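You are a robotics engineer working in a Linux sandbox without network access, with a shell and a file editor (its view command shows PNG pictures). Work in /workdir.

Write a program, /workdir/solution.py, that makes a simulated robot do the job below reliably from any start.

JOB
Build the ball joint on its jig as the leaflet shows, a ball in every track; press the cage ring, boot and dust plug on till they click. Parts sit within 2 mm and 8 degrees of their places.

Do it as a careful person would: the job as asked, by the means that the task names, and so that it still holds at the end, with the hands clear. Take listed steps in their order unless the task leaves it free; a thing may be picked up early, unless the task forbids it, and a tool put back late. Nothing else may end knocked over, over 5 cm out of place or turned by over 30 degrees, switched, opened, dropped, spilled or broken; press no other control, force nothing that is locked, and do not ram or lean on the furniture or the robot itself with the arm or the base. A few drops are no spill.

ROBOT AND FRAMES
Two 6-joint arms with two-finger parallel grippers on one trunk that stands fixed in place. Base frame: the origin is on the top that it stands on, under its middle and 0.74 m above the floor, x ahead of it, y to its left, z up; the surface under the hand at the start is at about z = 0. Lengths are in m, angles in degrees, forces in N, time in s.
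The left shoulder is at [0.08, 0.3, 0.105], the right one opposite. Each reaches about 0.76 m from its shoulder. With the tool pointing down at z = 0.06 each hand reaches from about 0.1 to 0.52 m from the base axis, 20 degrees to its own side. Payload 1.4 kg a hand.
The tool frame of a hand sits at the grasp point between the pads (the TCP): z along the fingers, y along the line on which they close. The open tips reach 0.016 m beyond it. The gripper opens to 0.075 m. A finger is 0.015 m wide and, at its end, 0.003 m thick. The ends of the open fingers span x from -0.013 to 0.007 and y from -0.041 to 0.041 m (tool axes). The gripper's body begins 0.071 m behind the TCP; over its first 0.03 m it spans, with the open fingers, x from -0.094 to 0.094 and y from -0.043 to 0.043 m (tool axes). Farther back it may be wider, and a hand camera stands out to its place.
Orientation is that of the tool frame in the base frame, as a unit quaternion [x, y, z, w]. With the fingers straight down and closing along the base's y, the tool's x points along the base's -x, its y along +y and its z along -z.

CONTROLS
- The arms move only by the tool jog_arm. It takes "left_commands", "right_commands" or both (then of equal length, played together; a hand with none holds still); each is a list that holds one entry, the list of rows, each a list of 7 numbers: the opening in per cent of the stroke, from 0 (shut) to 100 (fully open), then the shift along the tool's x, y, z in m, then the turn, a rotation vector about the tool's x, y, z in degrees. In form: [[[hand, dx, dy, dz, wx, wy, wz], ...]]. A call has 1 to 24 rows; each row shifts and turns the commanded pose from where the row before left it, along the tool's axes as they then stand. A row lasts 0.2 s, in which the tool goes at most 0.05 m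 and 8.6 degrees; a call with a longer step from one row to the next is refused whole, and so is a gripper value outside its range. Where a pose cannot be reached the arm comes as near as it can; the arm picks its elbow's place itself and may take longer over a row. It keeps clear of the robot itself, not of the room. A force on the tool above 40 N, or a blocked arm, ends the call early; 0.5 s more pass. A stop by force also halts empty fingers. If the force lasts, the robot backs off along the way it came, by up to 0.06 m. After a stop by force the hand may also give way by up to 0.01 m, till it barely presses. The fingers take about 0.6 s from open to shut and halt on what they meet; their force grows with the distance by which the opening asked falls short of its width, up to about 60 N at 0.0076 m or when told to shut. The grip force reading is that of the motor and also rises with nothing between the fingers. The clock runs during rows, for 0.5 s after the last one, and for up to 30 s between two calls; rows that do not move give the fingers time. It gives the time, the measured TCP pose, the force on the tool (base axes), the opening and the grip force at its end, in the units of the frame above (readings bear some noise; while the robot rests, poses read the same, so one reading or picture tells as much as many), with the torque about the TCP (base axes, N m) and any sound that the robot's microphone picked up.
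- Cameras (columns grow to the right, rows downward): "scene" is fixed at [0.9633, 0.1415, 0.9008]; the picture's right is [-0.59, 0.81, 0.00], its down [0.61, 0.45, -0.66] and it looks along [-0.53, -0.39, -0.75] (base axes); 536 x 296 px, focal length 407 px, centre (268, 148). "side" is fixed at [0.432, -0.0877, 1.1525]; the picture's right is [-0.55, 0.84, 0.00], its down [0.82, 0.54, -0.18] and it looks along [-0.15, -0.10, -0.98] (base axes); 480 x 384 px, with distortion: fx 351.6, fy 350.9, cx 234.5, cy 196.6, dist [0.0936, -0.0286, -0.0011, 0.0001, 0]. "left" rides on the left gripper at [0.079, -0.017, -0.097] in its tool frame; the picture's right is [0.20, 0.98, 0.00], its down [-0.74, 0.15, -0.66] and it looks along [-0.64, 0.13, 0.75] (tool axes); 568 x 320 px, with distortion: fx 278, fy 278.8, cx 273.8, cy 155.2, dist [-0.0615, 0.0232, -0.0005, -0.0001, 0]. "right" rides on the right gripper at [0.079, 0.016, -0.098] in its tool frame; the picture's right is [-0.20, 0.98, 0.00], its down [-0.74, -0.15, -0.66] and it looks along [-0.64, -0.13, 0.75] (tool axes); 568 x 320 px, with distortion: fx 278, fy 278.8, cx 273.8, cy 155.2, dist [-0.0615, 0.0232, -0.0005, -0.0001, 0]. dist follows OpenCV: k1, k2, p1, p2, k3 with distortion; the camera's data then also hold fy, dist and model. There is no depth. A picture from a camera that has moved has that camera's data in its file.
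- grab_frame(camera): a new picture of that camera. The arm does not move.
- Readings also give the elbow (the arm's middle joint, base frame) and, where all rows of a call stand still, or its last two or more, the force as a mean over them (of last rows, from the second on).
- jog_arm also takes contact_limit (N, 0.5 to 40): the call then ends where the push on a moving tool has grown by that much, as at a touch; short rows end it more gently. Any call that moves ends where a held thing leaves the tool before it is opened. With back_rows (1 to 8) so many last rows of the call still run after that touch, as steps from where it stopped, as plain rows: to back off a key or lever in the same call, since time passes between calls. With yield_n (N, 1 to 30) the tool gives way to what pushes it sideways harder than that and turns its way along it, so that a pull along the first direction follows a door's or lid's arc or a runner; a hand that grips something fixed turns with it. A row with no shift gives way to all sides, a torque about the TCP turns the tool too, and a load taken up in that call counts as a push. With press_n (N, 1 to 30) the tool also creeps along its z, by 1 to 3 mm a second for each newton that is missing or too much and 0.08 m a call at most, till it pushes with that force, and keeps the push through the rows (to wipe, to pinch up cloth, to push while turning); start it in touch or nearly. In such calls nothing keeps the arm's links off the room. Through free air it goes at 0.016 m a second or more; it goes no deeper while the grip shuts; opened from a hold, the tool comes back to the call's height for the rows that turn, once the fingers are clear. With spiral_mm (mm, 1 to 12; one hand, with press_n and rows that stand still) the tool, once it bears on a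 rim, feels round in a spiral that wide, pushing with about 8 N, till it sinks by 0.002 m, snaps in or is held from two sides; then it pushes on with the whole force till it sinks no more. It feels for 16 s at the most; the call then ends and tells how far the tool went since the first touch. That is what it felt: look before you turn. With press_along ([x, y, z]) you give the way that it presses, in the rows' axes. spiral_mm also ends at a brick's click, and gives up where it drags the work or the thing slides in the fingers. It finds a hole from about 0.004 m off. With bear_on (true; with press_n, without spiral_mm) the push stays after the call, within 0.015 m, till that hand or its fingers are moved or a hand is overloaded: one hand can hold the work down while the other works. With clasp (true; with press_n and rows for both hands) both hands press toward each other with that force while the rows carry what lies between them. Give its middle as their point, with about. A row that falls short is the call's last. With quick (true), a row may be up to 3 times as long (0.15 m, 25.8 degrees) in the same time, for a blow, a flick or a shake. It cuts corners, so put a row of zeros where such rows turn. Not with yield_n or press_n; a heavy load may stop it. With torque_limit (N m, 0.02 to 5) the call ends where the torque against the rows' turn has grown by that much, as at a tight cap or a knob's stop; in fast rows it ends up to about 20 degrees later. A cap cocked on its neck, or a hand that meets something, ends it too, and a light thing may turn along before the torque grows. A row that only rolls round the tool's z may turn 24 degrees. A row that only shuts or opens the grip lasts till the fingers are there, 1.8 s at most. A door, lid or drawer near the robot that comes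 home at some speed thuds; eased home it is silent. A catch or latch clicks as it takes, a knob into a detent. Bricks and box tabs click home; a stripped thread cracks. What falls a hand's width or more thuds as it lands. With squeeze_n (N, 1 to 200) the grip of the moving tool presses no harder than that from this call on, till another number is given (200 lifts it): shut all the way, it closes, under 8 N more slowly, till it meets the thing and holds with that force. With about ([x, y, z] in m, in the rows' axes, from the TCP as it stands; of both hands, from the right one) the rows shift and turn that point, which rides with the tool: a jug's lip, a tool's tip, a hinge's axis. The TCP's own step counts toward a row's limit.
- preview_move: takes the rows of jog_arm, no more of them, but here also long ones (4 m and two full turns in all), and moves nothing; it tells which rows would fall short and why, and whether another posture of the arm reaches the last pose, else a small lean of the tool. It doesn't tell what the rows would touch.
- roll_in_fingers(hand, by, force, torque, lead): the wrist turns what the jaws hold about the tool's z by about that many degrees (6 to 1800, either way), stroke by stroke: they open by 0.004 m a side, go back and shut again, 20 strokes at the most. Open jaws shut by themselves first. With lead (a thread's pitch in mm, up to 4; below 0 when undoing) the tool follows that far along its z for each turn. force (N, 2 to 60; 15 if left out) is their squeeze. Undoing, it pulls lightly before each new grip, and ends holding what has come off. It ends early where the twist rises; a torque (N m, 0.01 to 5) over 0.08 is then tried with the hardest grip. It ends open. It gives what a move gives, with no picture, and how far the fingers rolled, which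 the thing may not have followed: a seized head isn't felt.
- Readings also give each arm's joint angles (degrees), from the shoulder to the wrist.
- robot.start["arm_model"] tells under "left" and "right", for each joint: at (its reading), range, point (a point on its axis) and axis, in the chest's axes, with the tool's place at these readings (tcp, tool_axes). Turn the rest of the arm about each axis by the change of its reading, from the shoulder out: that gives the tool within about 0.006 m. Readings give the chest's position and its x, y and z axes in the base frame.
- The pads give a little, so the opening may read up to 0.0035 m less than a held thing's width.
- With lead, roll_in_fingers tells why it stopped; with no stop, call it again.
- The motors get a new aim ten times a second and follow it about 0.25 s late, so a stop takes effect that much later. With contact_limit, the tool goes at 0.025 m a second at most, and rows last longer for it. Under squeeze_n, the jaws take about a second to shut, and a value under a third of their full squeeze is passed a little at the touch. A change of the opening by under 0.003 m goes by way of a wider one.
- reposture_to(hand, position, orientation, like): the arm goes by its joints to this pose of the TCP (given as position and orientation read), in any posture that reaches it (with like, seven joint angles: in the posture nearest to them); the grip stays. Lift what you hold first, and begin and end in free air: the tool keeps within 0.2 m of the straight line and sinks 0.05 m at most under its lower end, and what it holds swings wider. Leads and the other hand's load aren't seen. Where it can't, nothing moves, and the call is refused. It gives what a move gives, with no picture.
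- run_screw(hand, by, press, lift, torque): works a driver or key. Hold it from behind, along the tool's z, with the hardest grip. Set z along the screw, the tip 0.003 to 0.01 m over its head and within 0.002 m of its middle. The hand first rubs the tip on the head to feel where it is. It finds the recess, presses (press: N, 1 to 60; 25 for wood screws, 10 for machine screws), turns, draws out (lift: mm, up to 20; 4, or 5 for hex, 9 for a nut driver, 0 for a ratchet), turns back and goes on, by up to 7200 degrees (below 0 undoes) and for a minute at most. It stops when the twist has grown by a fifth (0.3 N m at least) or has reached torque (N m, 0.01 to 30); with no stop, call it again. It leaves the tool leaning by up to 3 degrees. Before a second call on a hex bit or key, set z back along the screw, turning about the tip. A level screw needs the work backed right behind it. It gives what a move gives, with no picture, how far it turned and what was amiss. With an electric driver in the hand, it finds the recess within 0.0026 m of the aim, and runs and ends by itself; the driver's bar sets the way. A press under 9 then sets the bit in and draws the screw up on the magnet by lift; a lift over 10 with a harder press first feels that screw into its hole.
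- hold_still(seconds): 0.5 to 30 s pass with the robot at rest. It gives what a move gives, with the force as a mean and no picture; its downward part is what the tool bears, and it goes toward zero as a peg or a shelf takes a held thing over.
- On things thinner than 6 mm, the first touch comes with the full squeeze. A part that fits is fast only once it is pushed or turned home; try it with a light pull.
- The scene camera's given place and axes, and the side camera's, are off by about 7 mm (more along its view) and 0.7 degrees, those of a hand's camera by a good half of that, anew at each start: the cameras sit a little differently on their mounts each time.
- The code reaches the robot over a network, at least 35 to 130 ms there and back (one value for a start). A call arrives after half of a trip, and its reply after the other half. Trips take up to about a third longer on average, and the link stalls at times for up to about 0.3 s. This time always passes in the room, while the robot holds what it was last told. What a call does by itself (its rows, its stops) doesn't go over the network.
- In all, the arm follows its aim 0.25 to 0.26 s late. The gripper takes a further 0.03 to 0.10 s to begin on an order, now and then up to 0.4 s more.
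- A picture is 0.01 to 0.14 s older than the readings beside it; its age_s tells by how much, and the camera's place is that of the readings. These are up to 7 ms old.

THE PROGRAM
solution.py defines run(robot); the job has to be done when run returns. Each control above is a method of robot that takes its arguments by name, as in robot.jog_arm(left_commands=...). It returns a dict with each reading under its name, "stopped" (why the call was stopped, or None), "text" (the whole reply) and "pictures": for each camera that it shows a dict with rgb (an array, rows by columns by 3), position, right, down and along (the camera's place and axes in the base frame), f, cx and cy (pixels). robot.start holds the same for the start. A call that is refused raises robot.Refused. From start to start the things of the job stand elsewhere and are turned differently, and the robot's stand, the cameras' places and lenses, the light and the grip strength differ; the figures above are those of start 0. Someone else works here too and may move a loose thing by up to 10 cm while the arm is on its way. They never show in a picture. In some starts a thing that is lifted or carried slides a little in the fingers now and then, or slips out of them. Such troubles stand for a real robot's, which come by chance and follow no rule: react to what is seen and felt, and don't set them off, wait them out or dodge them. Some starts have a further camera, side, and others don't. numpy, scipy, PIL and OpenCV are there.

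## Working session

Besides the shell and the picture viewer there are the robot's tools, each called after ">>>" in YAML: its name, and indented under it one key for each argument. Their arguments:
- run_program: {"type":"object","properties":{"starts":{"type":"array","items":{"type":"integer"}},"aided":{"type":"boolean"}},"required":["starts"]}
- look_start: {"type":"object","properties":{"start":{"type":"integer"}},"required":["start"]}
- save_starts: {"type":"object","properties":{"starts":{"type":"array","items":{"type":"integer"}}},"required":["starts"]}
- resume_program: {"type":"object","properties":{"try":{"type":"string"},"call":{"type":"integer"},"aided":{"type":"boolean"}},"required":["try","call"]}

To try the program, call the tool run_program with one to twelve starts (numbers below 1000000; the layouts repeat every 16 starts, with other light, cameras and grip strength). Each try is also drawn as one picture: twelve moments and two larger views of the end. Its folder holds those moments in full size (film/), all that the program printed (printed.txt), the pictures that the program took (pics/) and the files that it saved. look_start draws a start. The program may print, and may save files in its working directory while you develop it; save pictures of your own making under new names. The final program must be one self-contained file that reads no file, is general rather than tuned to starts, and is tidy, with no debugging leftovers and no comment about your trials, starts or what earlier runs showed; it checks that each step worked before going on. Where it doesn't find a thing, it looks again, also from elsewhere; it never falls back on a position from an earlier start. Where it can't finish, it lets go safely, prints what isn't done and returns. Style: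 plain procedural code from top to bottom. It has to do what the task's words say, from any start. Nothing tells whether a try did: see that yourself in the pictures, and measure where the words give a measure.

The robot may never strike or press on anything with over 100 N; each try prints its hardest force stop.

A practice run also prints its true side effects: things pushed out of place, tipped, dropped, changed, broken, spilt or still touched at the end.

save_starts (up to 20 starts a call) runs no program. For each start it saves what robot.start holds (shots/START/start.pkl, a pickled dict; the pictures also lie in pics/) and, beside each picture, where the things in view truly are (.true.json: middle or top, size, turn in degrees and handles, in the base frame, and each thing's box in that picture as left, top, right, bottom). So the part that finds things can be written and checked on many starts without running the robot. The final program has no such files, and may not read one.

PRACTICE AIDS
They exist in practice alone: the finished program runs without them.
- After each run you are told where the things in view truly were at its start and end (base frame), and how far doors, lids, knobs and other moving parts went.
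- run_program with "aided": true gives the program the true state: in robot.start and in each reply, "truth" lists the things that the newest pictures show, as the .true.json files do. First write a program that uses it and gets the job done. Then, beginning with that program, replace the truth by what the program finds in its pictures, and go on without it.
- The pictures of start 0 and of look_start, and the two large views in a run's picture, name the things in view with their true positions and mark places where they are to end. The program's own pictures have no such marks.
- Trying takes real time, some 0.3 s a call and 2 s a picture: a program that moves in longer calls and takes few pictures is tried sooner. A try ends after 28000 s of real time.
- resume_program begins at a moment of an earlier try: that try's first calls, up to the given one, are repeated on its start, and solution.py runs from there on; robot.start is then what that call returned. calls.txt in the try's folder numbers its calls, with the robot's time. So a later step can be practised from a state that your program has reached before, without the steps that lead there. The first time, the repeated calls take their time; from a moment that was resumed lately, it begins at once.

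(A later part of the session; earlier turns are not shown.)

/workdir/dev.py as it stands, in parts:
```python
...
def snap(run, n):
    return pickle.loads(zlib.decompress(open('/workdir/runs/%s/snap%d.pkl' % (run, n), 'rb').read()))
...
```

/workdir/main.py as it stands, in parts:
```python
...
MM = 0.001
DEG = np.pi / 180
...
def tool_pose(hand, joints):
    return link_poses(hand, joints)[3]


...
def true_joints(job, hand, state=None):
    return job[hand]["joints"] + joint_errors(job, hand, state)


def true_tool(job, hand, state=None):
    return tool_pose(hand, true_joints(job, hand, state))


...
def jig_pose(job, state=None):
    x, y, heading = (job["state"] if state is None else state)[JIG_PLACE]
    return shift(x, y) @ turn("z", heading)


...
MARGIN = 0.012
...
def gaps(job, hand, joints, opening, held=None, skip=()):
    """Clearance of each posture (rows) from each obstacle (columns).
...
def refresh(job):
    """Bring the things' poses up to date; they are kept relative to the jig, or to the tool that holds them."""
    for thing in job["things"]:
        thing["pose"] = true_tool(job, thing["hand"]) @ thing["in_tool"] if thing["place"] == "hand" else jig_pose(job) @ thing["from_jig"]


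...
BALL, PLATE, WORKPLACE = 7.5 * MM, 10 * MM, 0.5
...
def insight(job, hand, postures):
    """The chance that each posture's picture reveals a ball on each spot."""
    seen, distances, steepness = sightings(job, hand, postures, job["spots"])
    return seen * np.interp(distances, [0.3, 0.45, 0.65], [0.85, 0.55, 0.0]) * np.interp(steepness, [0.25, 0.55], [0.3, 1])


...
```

```bash
cd /workdir && grep SNAP runs/024_start1*/out.txt | tail -n 3; head -n 24 runs/024_start110/out.txt | cut -c1-230; cat > t_dbg.py <<'E'
import dev,main as M,numpy as np
from main import *
job=dev.snap('024_start107',28); hand='left'; refresh(job)
print(true_joints(job,hand)/DEG,true_tool(job,hand)[:3,3],job[hand]['barred']/DEG,[(t['kind'],t['pose'][:2,3]) for t in job['things']])
print('now',gaps(job,hand,true_joints(job,hand)[None],job[hand]['opening'])/MM)
bank=job[hand]['bank']
merits = insight(job, hand, bank) @ job["doubt"] * job[hand]["novelty"] / (1 + 0.08 * abs(bank - true_joints(job, hand)).max(1))
merits *= np.linalg.norm((tool_pose(hand, bank) - jig_pose(job))[:, :2, 3], axis=1) < WORKPLACE - 0.05
order=np.argsort(-merits)[:400]; G=gaps(job,hand,bank[order],job[hand]['opening']); print((G.min(1)>MARGIN).sum(),np.bincount(G.argmin(1)), len(bank), (gaps(job,hand,bank,job[hand]['opening']).min(1)>MARGIN).sum())
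E
python3 t_dbg.py; tail -n 8 runs/024_start107/calls.txt
```

```text
runs/024_start110/out.txt:SNAP 298 ball clock 413
runs/024_start110/out.txt:SNAP 333 ball clock 413
runs/024_start110/out.txt:SNAP 554 fail clock 433
7 #0 recognise 0.79 0.84 567 [ 232.48 -172.81    4.38] y-18.8 t1.7 
7 #1 jig 0.84 567 [ 232.48 -172.82    4.39] y-18.8 t1.7 
10 #2 jig 0.84 570 [ 225.81 -173.52   -3.33] y-19.0 t0.9 
13 #3 jig 0.85 567 [ 215.05 -176.31   -2.07] y-15.4 t0.8 
16 #4 jig 0.65 551 [ 212.8  -176.67    0.39] y-15.2 t0.5 
20 #5 jig 0.83 422 [ 210.63 -181.94   -2.15] y-15.5 t0.6 
24 #6 jig 0.79 547 [ 214.94 -180.47    0.69] y-15.7 t0.3 
24 #7 observe cage293,-53:0.02 b253,-282:0.25 b461,-294:0.25 b425,-352:0.20 b468,-243:0.17 b183,-219:0.08 
24 #8 observe b253,-283:0.50 b461,-294:0.25 b425,-352:0.20 b468,-243:0.17 b182,-219:0.27 race354,-122:0.03 ring292,-50:0.25 boot164,-359:0.30 plug343,-221:0.18 b304,-359:0.01 
24 #9 observe b253,-283:0.50 b461,-294:0.25 b425,-352:0.20 b468,-243:0.17 b183,-219:0.40 ring292,-50:0.25 boot164,-359:0.30 b304,-359:0.01 race-3,-154:0.16 race356,-122:0.05 plug344,-221:0.19 
24 #10 observe b253,-283:0.50 b461,-294:0.25 b425,-352:0.20 b468,-243:0.17 b183,-219:0.40 ring292,-50:0.25 boot164,-359:0.30 b304,-359:0.01 race-3,-154:0.16 plug344,-221:0.19 race352,-123:0.13 
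24 #11 observe b253,-283:0.50 b461,-294:0.25 b428,-352:0.45 b468,-243:0.17 b183,-219:0.50 ring292,-50:0.25 boot164,-359:0.30 race-3,-154:0.16 plug344,-221:0.19 race352,-123:0.13 b341,-550:0.20 b578,-376:0.05 
28 #12 observe b250,-282:0.50 b461,-292:0.50 b428,-352:0.45 b465,-241:0.42 b183,-218:0.50 ring292,-50:0.25 boot164,-359:0.30 race-3,-154:0.16 race352,-123:0.13 b341,-550:0.20 b578,-376:0.05 cage98,36:0.13 plug345,-219:0.24 
32 #13 observe b250,-283:0.50 b462,-291:0.50 b428,-352:0.45 b468,-239:0.50 b183,-218:0.50 ring292,-50:0.25 boot164,-359:0.30 race-3,-154:0.16 b341,-550:0.20 b578,-376:0.05 cage98,36:0.13 plug345,-219:0.24 race354,-123:0.31 b80,-38
36 #14 observe b250,-283:0.50 b462,-291:0.50 b428,-352:0.45 b471,-241:0.50 b184,-220:0.50 ring292,-50:0.25 boot164,-359:0.30 race-3,-154:0.16 b345,-552:0.45 b578,-376:0.05 cage98,36:0.13 plug345,-219:0.24 race354,-123:0.31 
40 #15 observe b250,-283:0.50 b462,-291:0.50 b428,-352:0.45 b471,-241:0.50 b184,-222:0.50 ring292,-50:0.25 boot164,-359:0.30 race-3,-154:0.16 b345,-552:0.45 b578,-376:0.05 cage98,36:0.13 plug345,-219:0.24 race354,-123:0.31 
45 #16 ball 0.6 0.66 0 [ 182.65 -220.1    11.81] y0.0 t0.0 TRUE c [ 191. -214.   18.] d [-8.35 -6.1   1.31] yaw -17.0 tilt 0
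45 #17 observe b249,-283:0.50 b462,-291:0.50 b428,-352:0.45 b471,-241:0.50 ring292,-50:0.25 boot164,-359:0.30 race-3,-154:0.16 b345,-552:0.45 b578,-376:0.05 cage98,36:0.13 plug345,-219:0.24 race354,-123:0.31 b184,-217:0.06 
trying again: the ball is not where it was seen
missing ['ball']
SNAP 46 outer race clock 410
52 #18 outer race 0.67 385 [  -3.6  -153.02    1.91] y2.9 t0.8 TRUE c [   5. -149.   13.] d [-8.44 -4.11  1.91] yaw 3.0 tilt 0
54 #19 outer race 0.63 371 [  -2.16 -154.85    0.94] y2.7 t0.5 TRUE c [   5. -149.   13.] d [-7.06 -5.87  0.94] yaw 3.0 tilt 0
56 #20 outer race 0.69 346 [  -1.94 -154.86    0.76] y3.0 t0.3 TRUE c [   5. -149.   13.] d [-6.88 -5.85  0.76] yaw 3.0 tilt 0
[137.8  -12.59 113.35  78.67 102.    79.66] [-0.1   0.17  0.13] [[515.66 515.66 515.66 515.66 515.66 515.66]] [('jig', array([0.28, 0.17])), ('dust plug', array([0.41, 0.12])), ('ball', array([0.31, 0.13])), ('ball', array([0.32, 0.21])), ('ball', array([0.24, 0.06])), ('outer race', array([0.15, 0.06])), ('ball cage', array([0.27, 0.32])), ('inner race', array([0.37, 0.3 ])), ('ball', array([ 0.08, -0.12])), ('ball', array([ 0.3 , -0.09])), ('ball', array([ 0.27, -0.09])), ('ball', array([ 0.3 , -0.05])), ('cage ring', array([0.32, 0.06])), ('ball', array([0.13, 0.19]))]
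now [[  73.81   38.81  372.61  398.83  618.    125.81   44.57  135.73  126.9  3715.95  325.92  470.46  389.19  402.87  338.59  241.55  360.89  403.77  321.51  438.75  411.65  421.56  389.48  240.72]]
332 [  0 269   5   0   0   0  76  21  14   0  15] 2505 1886
21 24.1 s jog_arm
22 24.2 s grab_frame
23 24.5 s preview_move
24 29.9 s jog_arm
25 31.1 s jog_arm
26 36.2 s jog_arm
27 36.3 s grab_frame
28 42.5 s jog_arm
```

```bash
cd /workdir && ls && wc -l src/*.py && cat build.sh && cat t_dbg.py && cat src/p07*.py
```

```text
__pycache__
build.sh
dev.py
dev2.py
ed.py
ex_lib.py
ex_vis.py
final.py
fit_arm.py
fit_fing.py
fit_fing0.py
fit_jig.py
fit_jig2.py
fit_parts.py
kin0.py
lg.py
lint.py
main.py
montage.py
pics
runs
seatstat.py
shots
show.py
showb.py
sm.py
solution.py
src
start0
t_ball0.py
t_ball1.py
t_ball2.py
t_ball3.py
t_ball4.py
t_ball5.py
t_ball6.py
t_bare.py
t_blue.py
t_bundle0.py
t_bundle0b.py
t_bundle1.py
t_bundle2.py
t_calib.py
t_chart.py
t_collect.py
t_data.py
t_dbg.py
t_fine0.py
t_fine1.py
t_fine2.py
t_fine3.py
t_fine4.py
t_fine5.py
t_fine6.py
t_fine7.py
t_fine8.py
t_gauge.py
t_gauge2.py
t_grip.py
t_lay2.py
t_layout.py
t_parts.py
t_parts2.py
t_plan.py
t_pocket0.py
t_pocket1.py
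t_pocket2.py
t_pocket3.py
t_probe.py
t_probe2.py
t_rec.py
t_shape.py
t_shape_boot.py
t_shape_inner.py
t_shape_rest.py
t_slide.py
t_stiff.py
t_views.py
tmp
   102 src/p01_head.py
    82 src/p02_kin.py
   161 src/p03_shapes.py
   247 src/p04_vision.py
   128 src/p05_calib.py
   163 src/p06_motion.py
   170 src/p07_plan.py
   215 src/p08_jig.py
   312 src/p09_survey.py
   149 src/p10_grasp.py
   244 src/p11_take.py
   250 src/p12_place.py
    92 src/p13_job.py
  2315 total
#!/bin/bash
cd /workdir; cat src/p[0-9]*.py | sed -e :a -e '/^\n*$/{$d;N;ba' -e '}' > main.py; python3 -c "import ast;ast.parse(open('/workdir/main.py').read())"
import dev,main as M,numpy as np
from main import *
job=dev.snap('024_start107',28); hand='left'; refresh(job)
print(true_joints(job,hand)/DEG,true_tool(job,hand)[:3,3],job[hand]['barred']/DEG,[(t['kind'],t['pose'][:2,3]) for t in job['things']])
print('now',gaps(job,hand,true_joints(job,hand)[None],job[hand]['opening'])/MM)
bank=job[hand]['bank']
merits = insight(job, hand, bank) @ job["doubt"] * job[hand]["novelty"] / (1 + 0.08 * abs(bank - true_joints(job, hand)).max(1))
merits *= np.linalg.norm((tool_pose(hand, bank) - jig_pose(job))[:, :2, 3], axis=1) < WORKPLACE - 0.05
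order=np.argsort(-merits)[:400]; G=gaps(job,hand,bank[order],job[hand]['opening']); print((G.min(1)>MARGIN).sum(),np.bincount(G.argmin(1)), len(bank), (gaps(job,hand,bank,job[hand]['opening']).min(1)>MARGIN).sum())
# ---------------------------------------------------------------- keeping clear of things
#
# The chart is a grid over the bench, square to the jig, that marks where bare bench has been seen.
# Whatever else lies in front of the jig or beside it counts as low clutter. Whatever lies behind it
# counts as a leaflet, whose face leans back from the last bare place, and then comes the wall.

CELL, CHART_SIZE = 0.004, 401
LEAFLET_LINE, WALL_LINE, LEAFLET_SLOPE = 0.17, 0.47, 1.75
CLUTTER, BOOT_HIGH = 0.04, 0.075
LEVELS = np.array([CLUTTER, BOOT_HIGH, 0.11, 0.15, 0.19, 0.23, 0.275, 2.0])
MARGIN = 0.012
OTHER_ARM, LEAFLET_AND_WALL, BODY, BARRED = 2, slice(3, 5), slice(6, 9), 9


def start_chart(job):
    steps = (np.arange(CHART_SIZE) - CHART_SIZE // 2) * CELL
    local = np.dstack([*np.meshgrid(steps, steps, indexing="ij"), np.zeros((CHART_SIZE, CHART_SIZE))])
    job["chart"] = {"local": local, "bare": np.zeros((CHART_SIZE, CHART_SIZE), bool)}
    chart_obstacles(job)


def chart_obstacles(job):
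    """For each level, the distance of each cell from what may stand that high; below 0 inside."""
    chart = job["chart"]
    depth, clear, points = chart["local"][..., 0], chart["bare"].copy(), apply(jig_pose(job), chart["local"])[..., :2]
    for thing in standing(job):
        clear |= np.linalg.norm(points - thing["pose"][:2, 3], axis=2) < SHAPES[thing["kind"]]["radius"] + 8 * MM
    covered = ndimage.binary_opening(~clear, np.ones((3, 3)), border_value=1)
    by_arms = np.min([np.linalg.norm(points - shoulder(hand)[:2], axis=2) for hand in SIDE], 0) < 0.11
    wide = ndimage.binary_opening(covered & (depth > LEAFLET_LINE) & ~by_arms, np.ones((12, 5)))
    front = np.where(wide, depth, np.inf).min(0)
    leaflet = np.where((depth >= front) & ~by_arms, np.clip((depth - front) * LEAFLET_SLOPE, CLUTTER + MM, 0.27), 0)
    boots = [thing for thing in job["things"] if thing["kind"] == "boot"]
    high = covered & ((np.linalg.norm(chart["local"], axis=2) > 0.5) | (not boots))
    for boot in boots:
        high |= (np.linalg.norm(points - boot["pose"][:2, 3], axis=2) < 0.145) & (boot["place"] == "bench")
    tall = np.where(depth > WALL_LINE, 2.0, leaflet)
    layers = [covered] + [tall > below for below in LEVELS[:-1]] + [high]
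    chart["distances"] = np.dstack([cv2.distanceTransform(np.uint8(~layer), cv2.DIST_L2, 5).clip(0, 999)
                                    - cv2.distanceTransform(np.uint8(layer), cv2.DIST_L2, 5) for layer in layers]) * CELL


def chart_cells(job, points):
    cells = np.round(apply(inverse(jig_pose(job)), points)[..., :2] / CELL).astype(int) + CHART_SIZE // 2
    return tuple(np.moveaxis(np.clip(cells, 0, CHART_SIZE - 1), -1, 0))


def standing(job):
    return [thing for thing in job["things"] if thing["place"] != "hand"]


def upright_distance(aside, above):
    """Distance from an upright body, given how far a point is beside it and above it."""
    return np.hypot(np.maximum(aside, 0), np.maximum(above, 0)) + np.minimum(np.maximum(aside, above), 0)


def load_spheres(thing):
    """Spheres in the tool frame that enclose a held thing."""
    if thing is None:
        return None
    spheres, bottom = [], 0.0
    for _, _, radius, top in SHAPES[thing["kind"]]["hull"]:
        size = min(radius, (top - bottom) / 2)
        count = int(np.ceil(np.pi * (radius - size) / size)) + 1
        angles = np.arange(count) * 2 * np.pi / count
        spheres += [((radius - size) * np.cos(a), (radius - size) * np.sin(a), (top + bottom) / 2, size * 1.15) for a in angles]
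        bottom = top
    return np.c_[apply(thing["in_tool"], np.array(spheres)[:, :3]), np.array(spheres)[:, 3]]


def gaps(job, hand, joints, opening, held=None, skip=()):
    """Clearance of each posture (rows) from each obstacle (columns).

    The columns: charted clutter, the room that moved things may take up, the other arm, the leaflet,
    the wall, the bench, three for the robot's own body, the barred postures, and each known thing.
    """
    middles, radii, link = arm_spheres(hand, joints, opening, load_spheres(held))
    heights, outer = middles[..., 2], link > 0

    def from_spheres(others, sizes, which):
        between = np.linalg.norm(middles[:, which, None] - others[..., None, :, :], axis=3)
        return (between - radii[which, None] - sizes).min((1, 2))

    def from_cylinders(cylinders):
        x, y, radius, top = np.array(cylinders).T
        aside = np.hypot(middles[:, outer, :1] - x, middles[:, outer, 1:2] - y) - radius
        return (upright_distance(aside, heights[:, outer, None] - top) - radii[outer, None]).min((1, 2))

    if "chart" in job:
        aside = job["chart"]["distances"][chart_cells(job, middles)]
        apart = upright_distance(aside, heights[..., None] - np.r_[LEVELS, BOOT_HIGH]) - radii[:, None]
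        columns = [apart[:, outer, 0].min(1), np.minimum(apart[..., -1], heights - radii - CLUTTER)[:, outer].min(1),
                   apart[:, :, 1:-2].min((1, 2)), apart[..., -2].min(1)]
    else:
        columns = [(heights - radii - BOOT_HIGH)[:, outer].min(1)] * 2 + [np.ones(len(heights))] * 2
    other = OTHER[hand]
    other_middles, other_radii, _ = arm_spheres(other, true_joints(job, other), job[other]["opening"])
    pole = beads((0, 0, 60, 32), (-200, 0, 560, 45), 16)
    columns.insert(OTHER_ARM, from_spheres(other_middles[0], other_radii + (0.01 if "calibrated" in job[other] else 0.02), link >= 0))
    columns += [(heights - radii).min(1) + MARGIN,
                from_spheres(pole[:, :3], pole[:, 3], link >= 0),
                from_spheres(middles[:, link == 0], radii[link == 0] - MARGIN, link == 3),
                from_cylinders([(0, 0, 0.055, 0.055)] + [(*shoulder(side)[:2], 0.052, 0.15) for side in SIDE]),
                np.linalg.norm((np.atleast_2d(joints)[:, None] - job[hand]["barred"]) * [1, 1, 1, 0.6, 0.6, 0.3], axis=2).min(1) / 4 - 0.015]
    for thing in standing(job):
        if not any(thing is skipped for skipped in skip):
            hull = SHAPES[thing["kind"]]["hull"]
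            columns.append(from_cylinders(np.c_[apply(thing["pose"], hull[:, :3] * [1, 1, 0])[:, :2], hull[:, 2], hull[:, 3] + thing["pose"][2, 3]]))
    return np.array(columns).T


def is_clear(job, hand, corners):
    """Whether a route keeps its margin, or at least gains room from its two ends on."""
    path = filled(corners)
    if joint_room(path).min() < min(DEG, joint_room(path[[0, -1]]).min() - 1e-6):
        return False
    room = gaps(job, hand, path, job[hand]["opening"], job[hand]["held"])
    gone = np.r_[0, np.cumsum(np.linalg.norm(np.diff(tool_pose(hand, path)[:, :3, 3], axis=0), axis=1))][:, None]
    gain = np.where(np.arange(room.shape[1]) < 2, 0.25, np.where(room[0] < -0.02, 0.0, 0.06))
    return bool((room >= np.minimum(MARGIN, np.minimum(room[0] + gain * gone, room[-1] + gain * (gone[-1] - gone)) - 2 * MM)).all())


def raised(hand, joints, height):
    """Posture with the tool at least that high, drawn toward the shoulder as far as that takes."""
    pose = tool_pose(hand, joints)
    inward = np.r_[(shoulder(hand) - pose[:3, 3])[:2], 0]
    for part in np.arange(0, 0.5, 0.05):
        lifted = joints_for(hand, shift(*(inward * part + [0, 0, max(height - pose[2, 3], 0)])) @ pose)
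        if joint_room(lifted) > 2 * DEG:
            return lifted
    return joints


def routes(job, hand, goal, effort):
    """Corners of ways from the arm's posture to the goal, the plainer ones first."""
    start = true_joints(job, hand)
    yield [start, goal]
    for height in (0.06, 0.075, 0.09, 0.11, 0.13, 0.15, 0.17):
        yield [start, raised(hand, start, height), raised(hand, goal, height), goal]
    ends = [raised(hand, joints, tool_pose(hand, joints)[2, 3] + 0.04) for joints in (start, goal)]
    bank = job[hand]["bank"]
    detour = (abs(bank - start) + abs(bank - goal)) @ [2, 1.5, 1.5, 1, 1, 0.4]
    for k, via in enumerate(bank[np.argsort(detour * job["dice"].uniform(1, 1.5, len(bank)))[:effort]]):
        yield [start, *ends[:1][:k % 2], via, *ends[1:][:k // 2 % 2], goal]


def travel(job, hand, goal, pace=FAST, effort=150, onward=()):
    """Move to a posture by a clear way, if the robot can then go on through the onward postures; else False."""
    for corners in routes(job, hand, goal, effort):
        if is_clear(job, hand, corners):
            if robot_allows(job, hand, [*corners, *onward]):
                for start, end in zip(corners, corners[1:]):
                    if abs(end - start).max() > 1e-6:
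                        follow(job, hand, filled([start, end])[1:], pace)
                return True
            if gaps(job, hand, np.array([goal, *onward]), 0.0)[:, BARRED].min() < 0:
                break
    return False


def posture_bank(job, hand, count=9000):
    """Many postures with the hand well above the bench, to look from and to pass through."""
    radius, bearing, height, heading, pitch = job["dice"].uniform(
        [0.12, -np.pi, 0.085, -110 * DEG, -25 * DEG], [0.52, np.pi, 0.21, 110 * DEG, 25 * DEG], (count, 5)).T
    poses = pointing(bearing + heading, pitch)
    poses[:, :3, 3] = np.c_[shoulder(hand)[:2] + radius[:, None] * np.c_[np.cos(bearing), np.sin(bearing)], height]
    joints = joints_for(hand, poses)
    return joints[joint_room(joints) > 7 * DEG]
```

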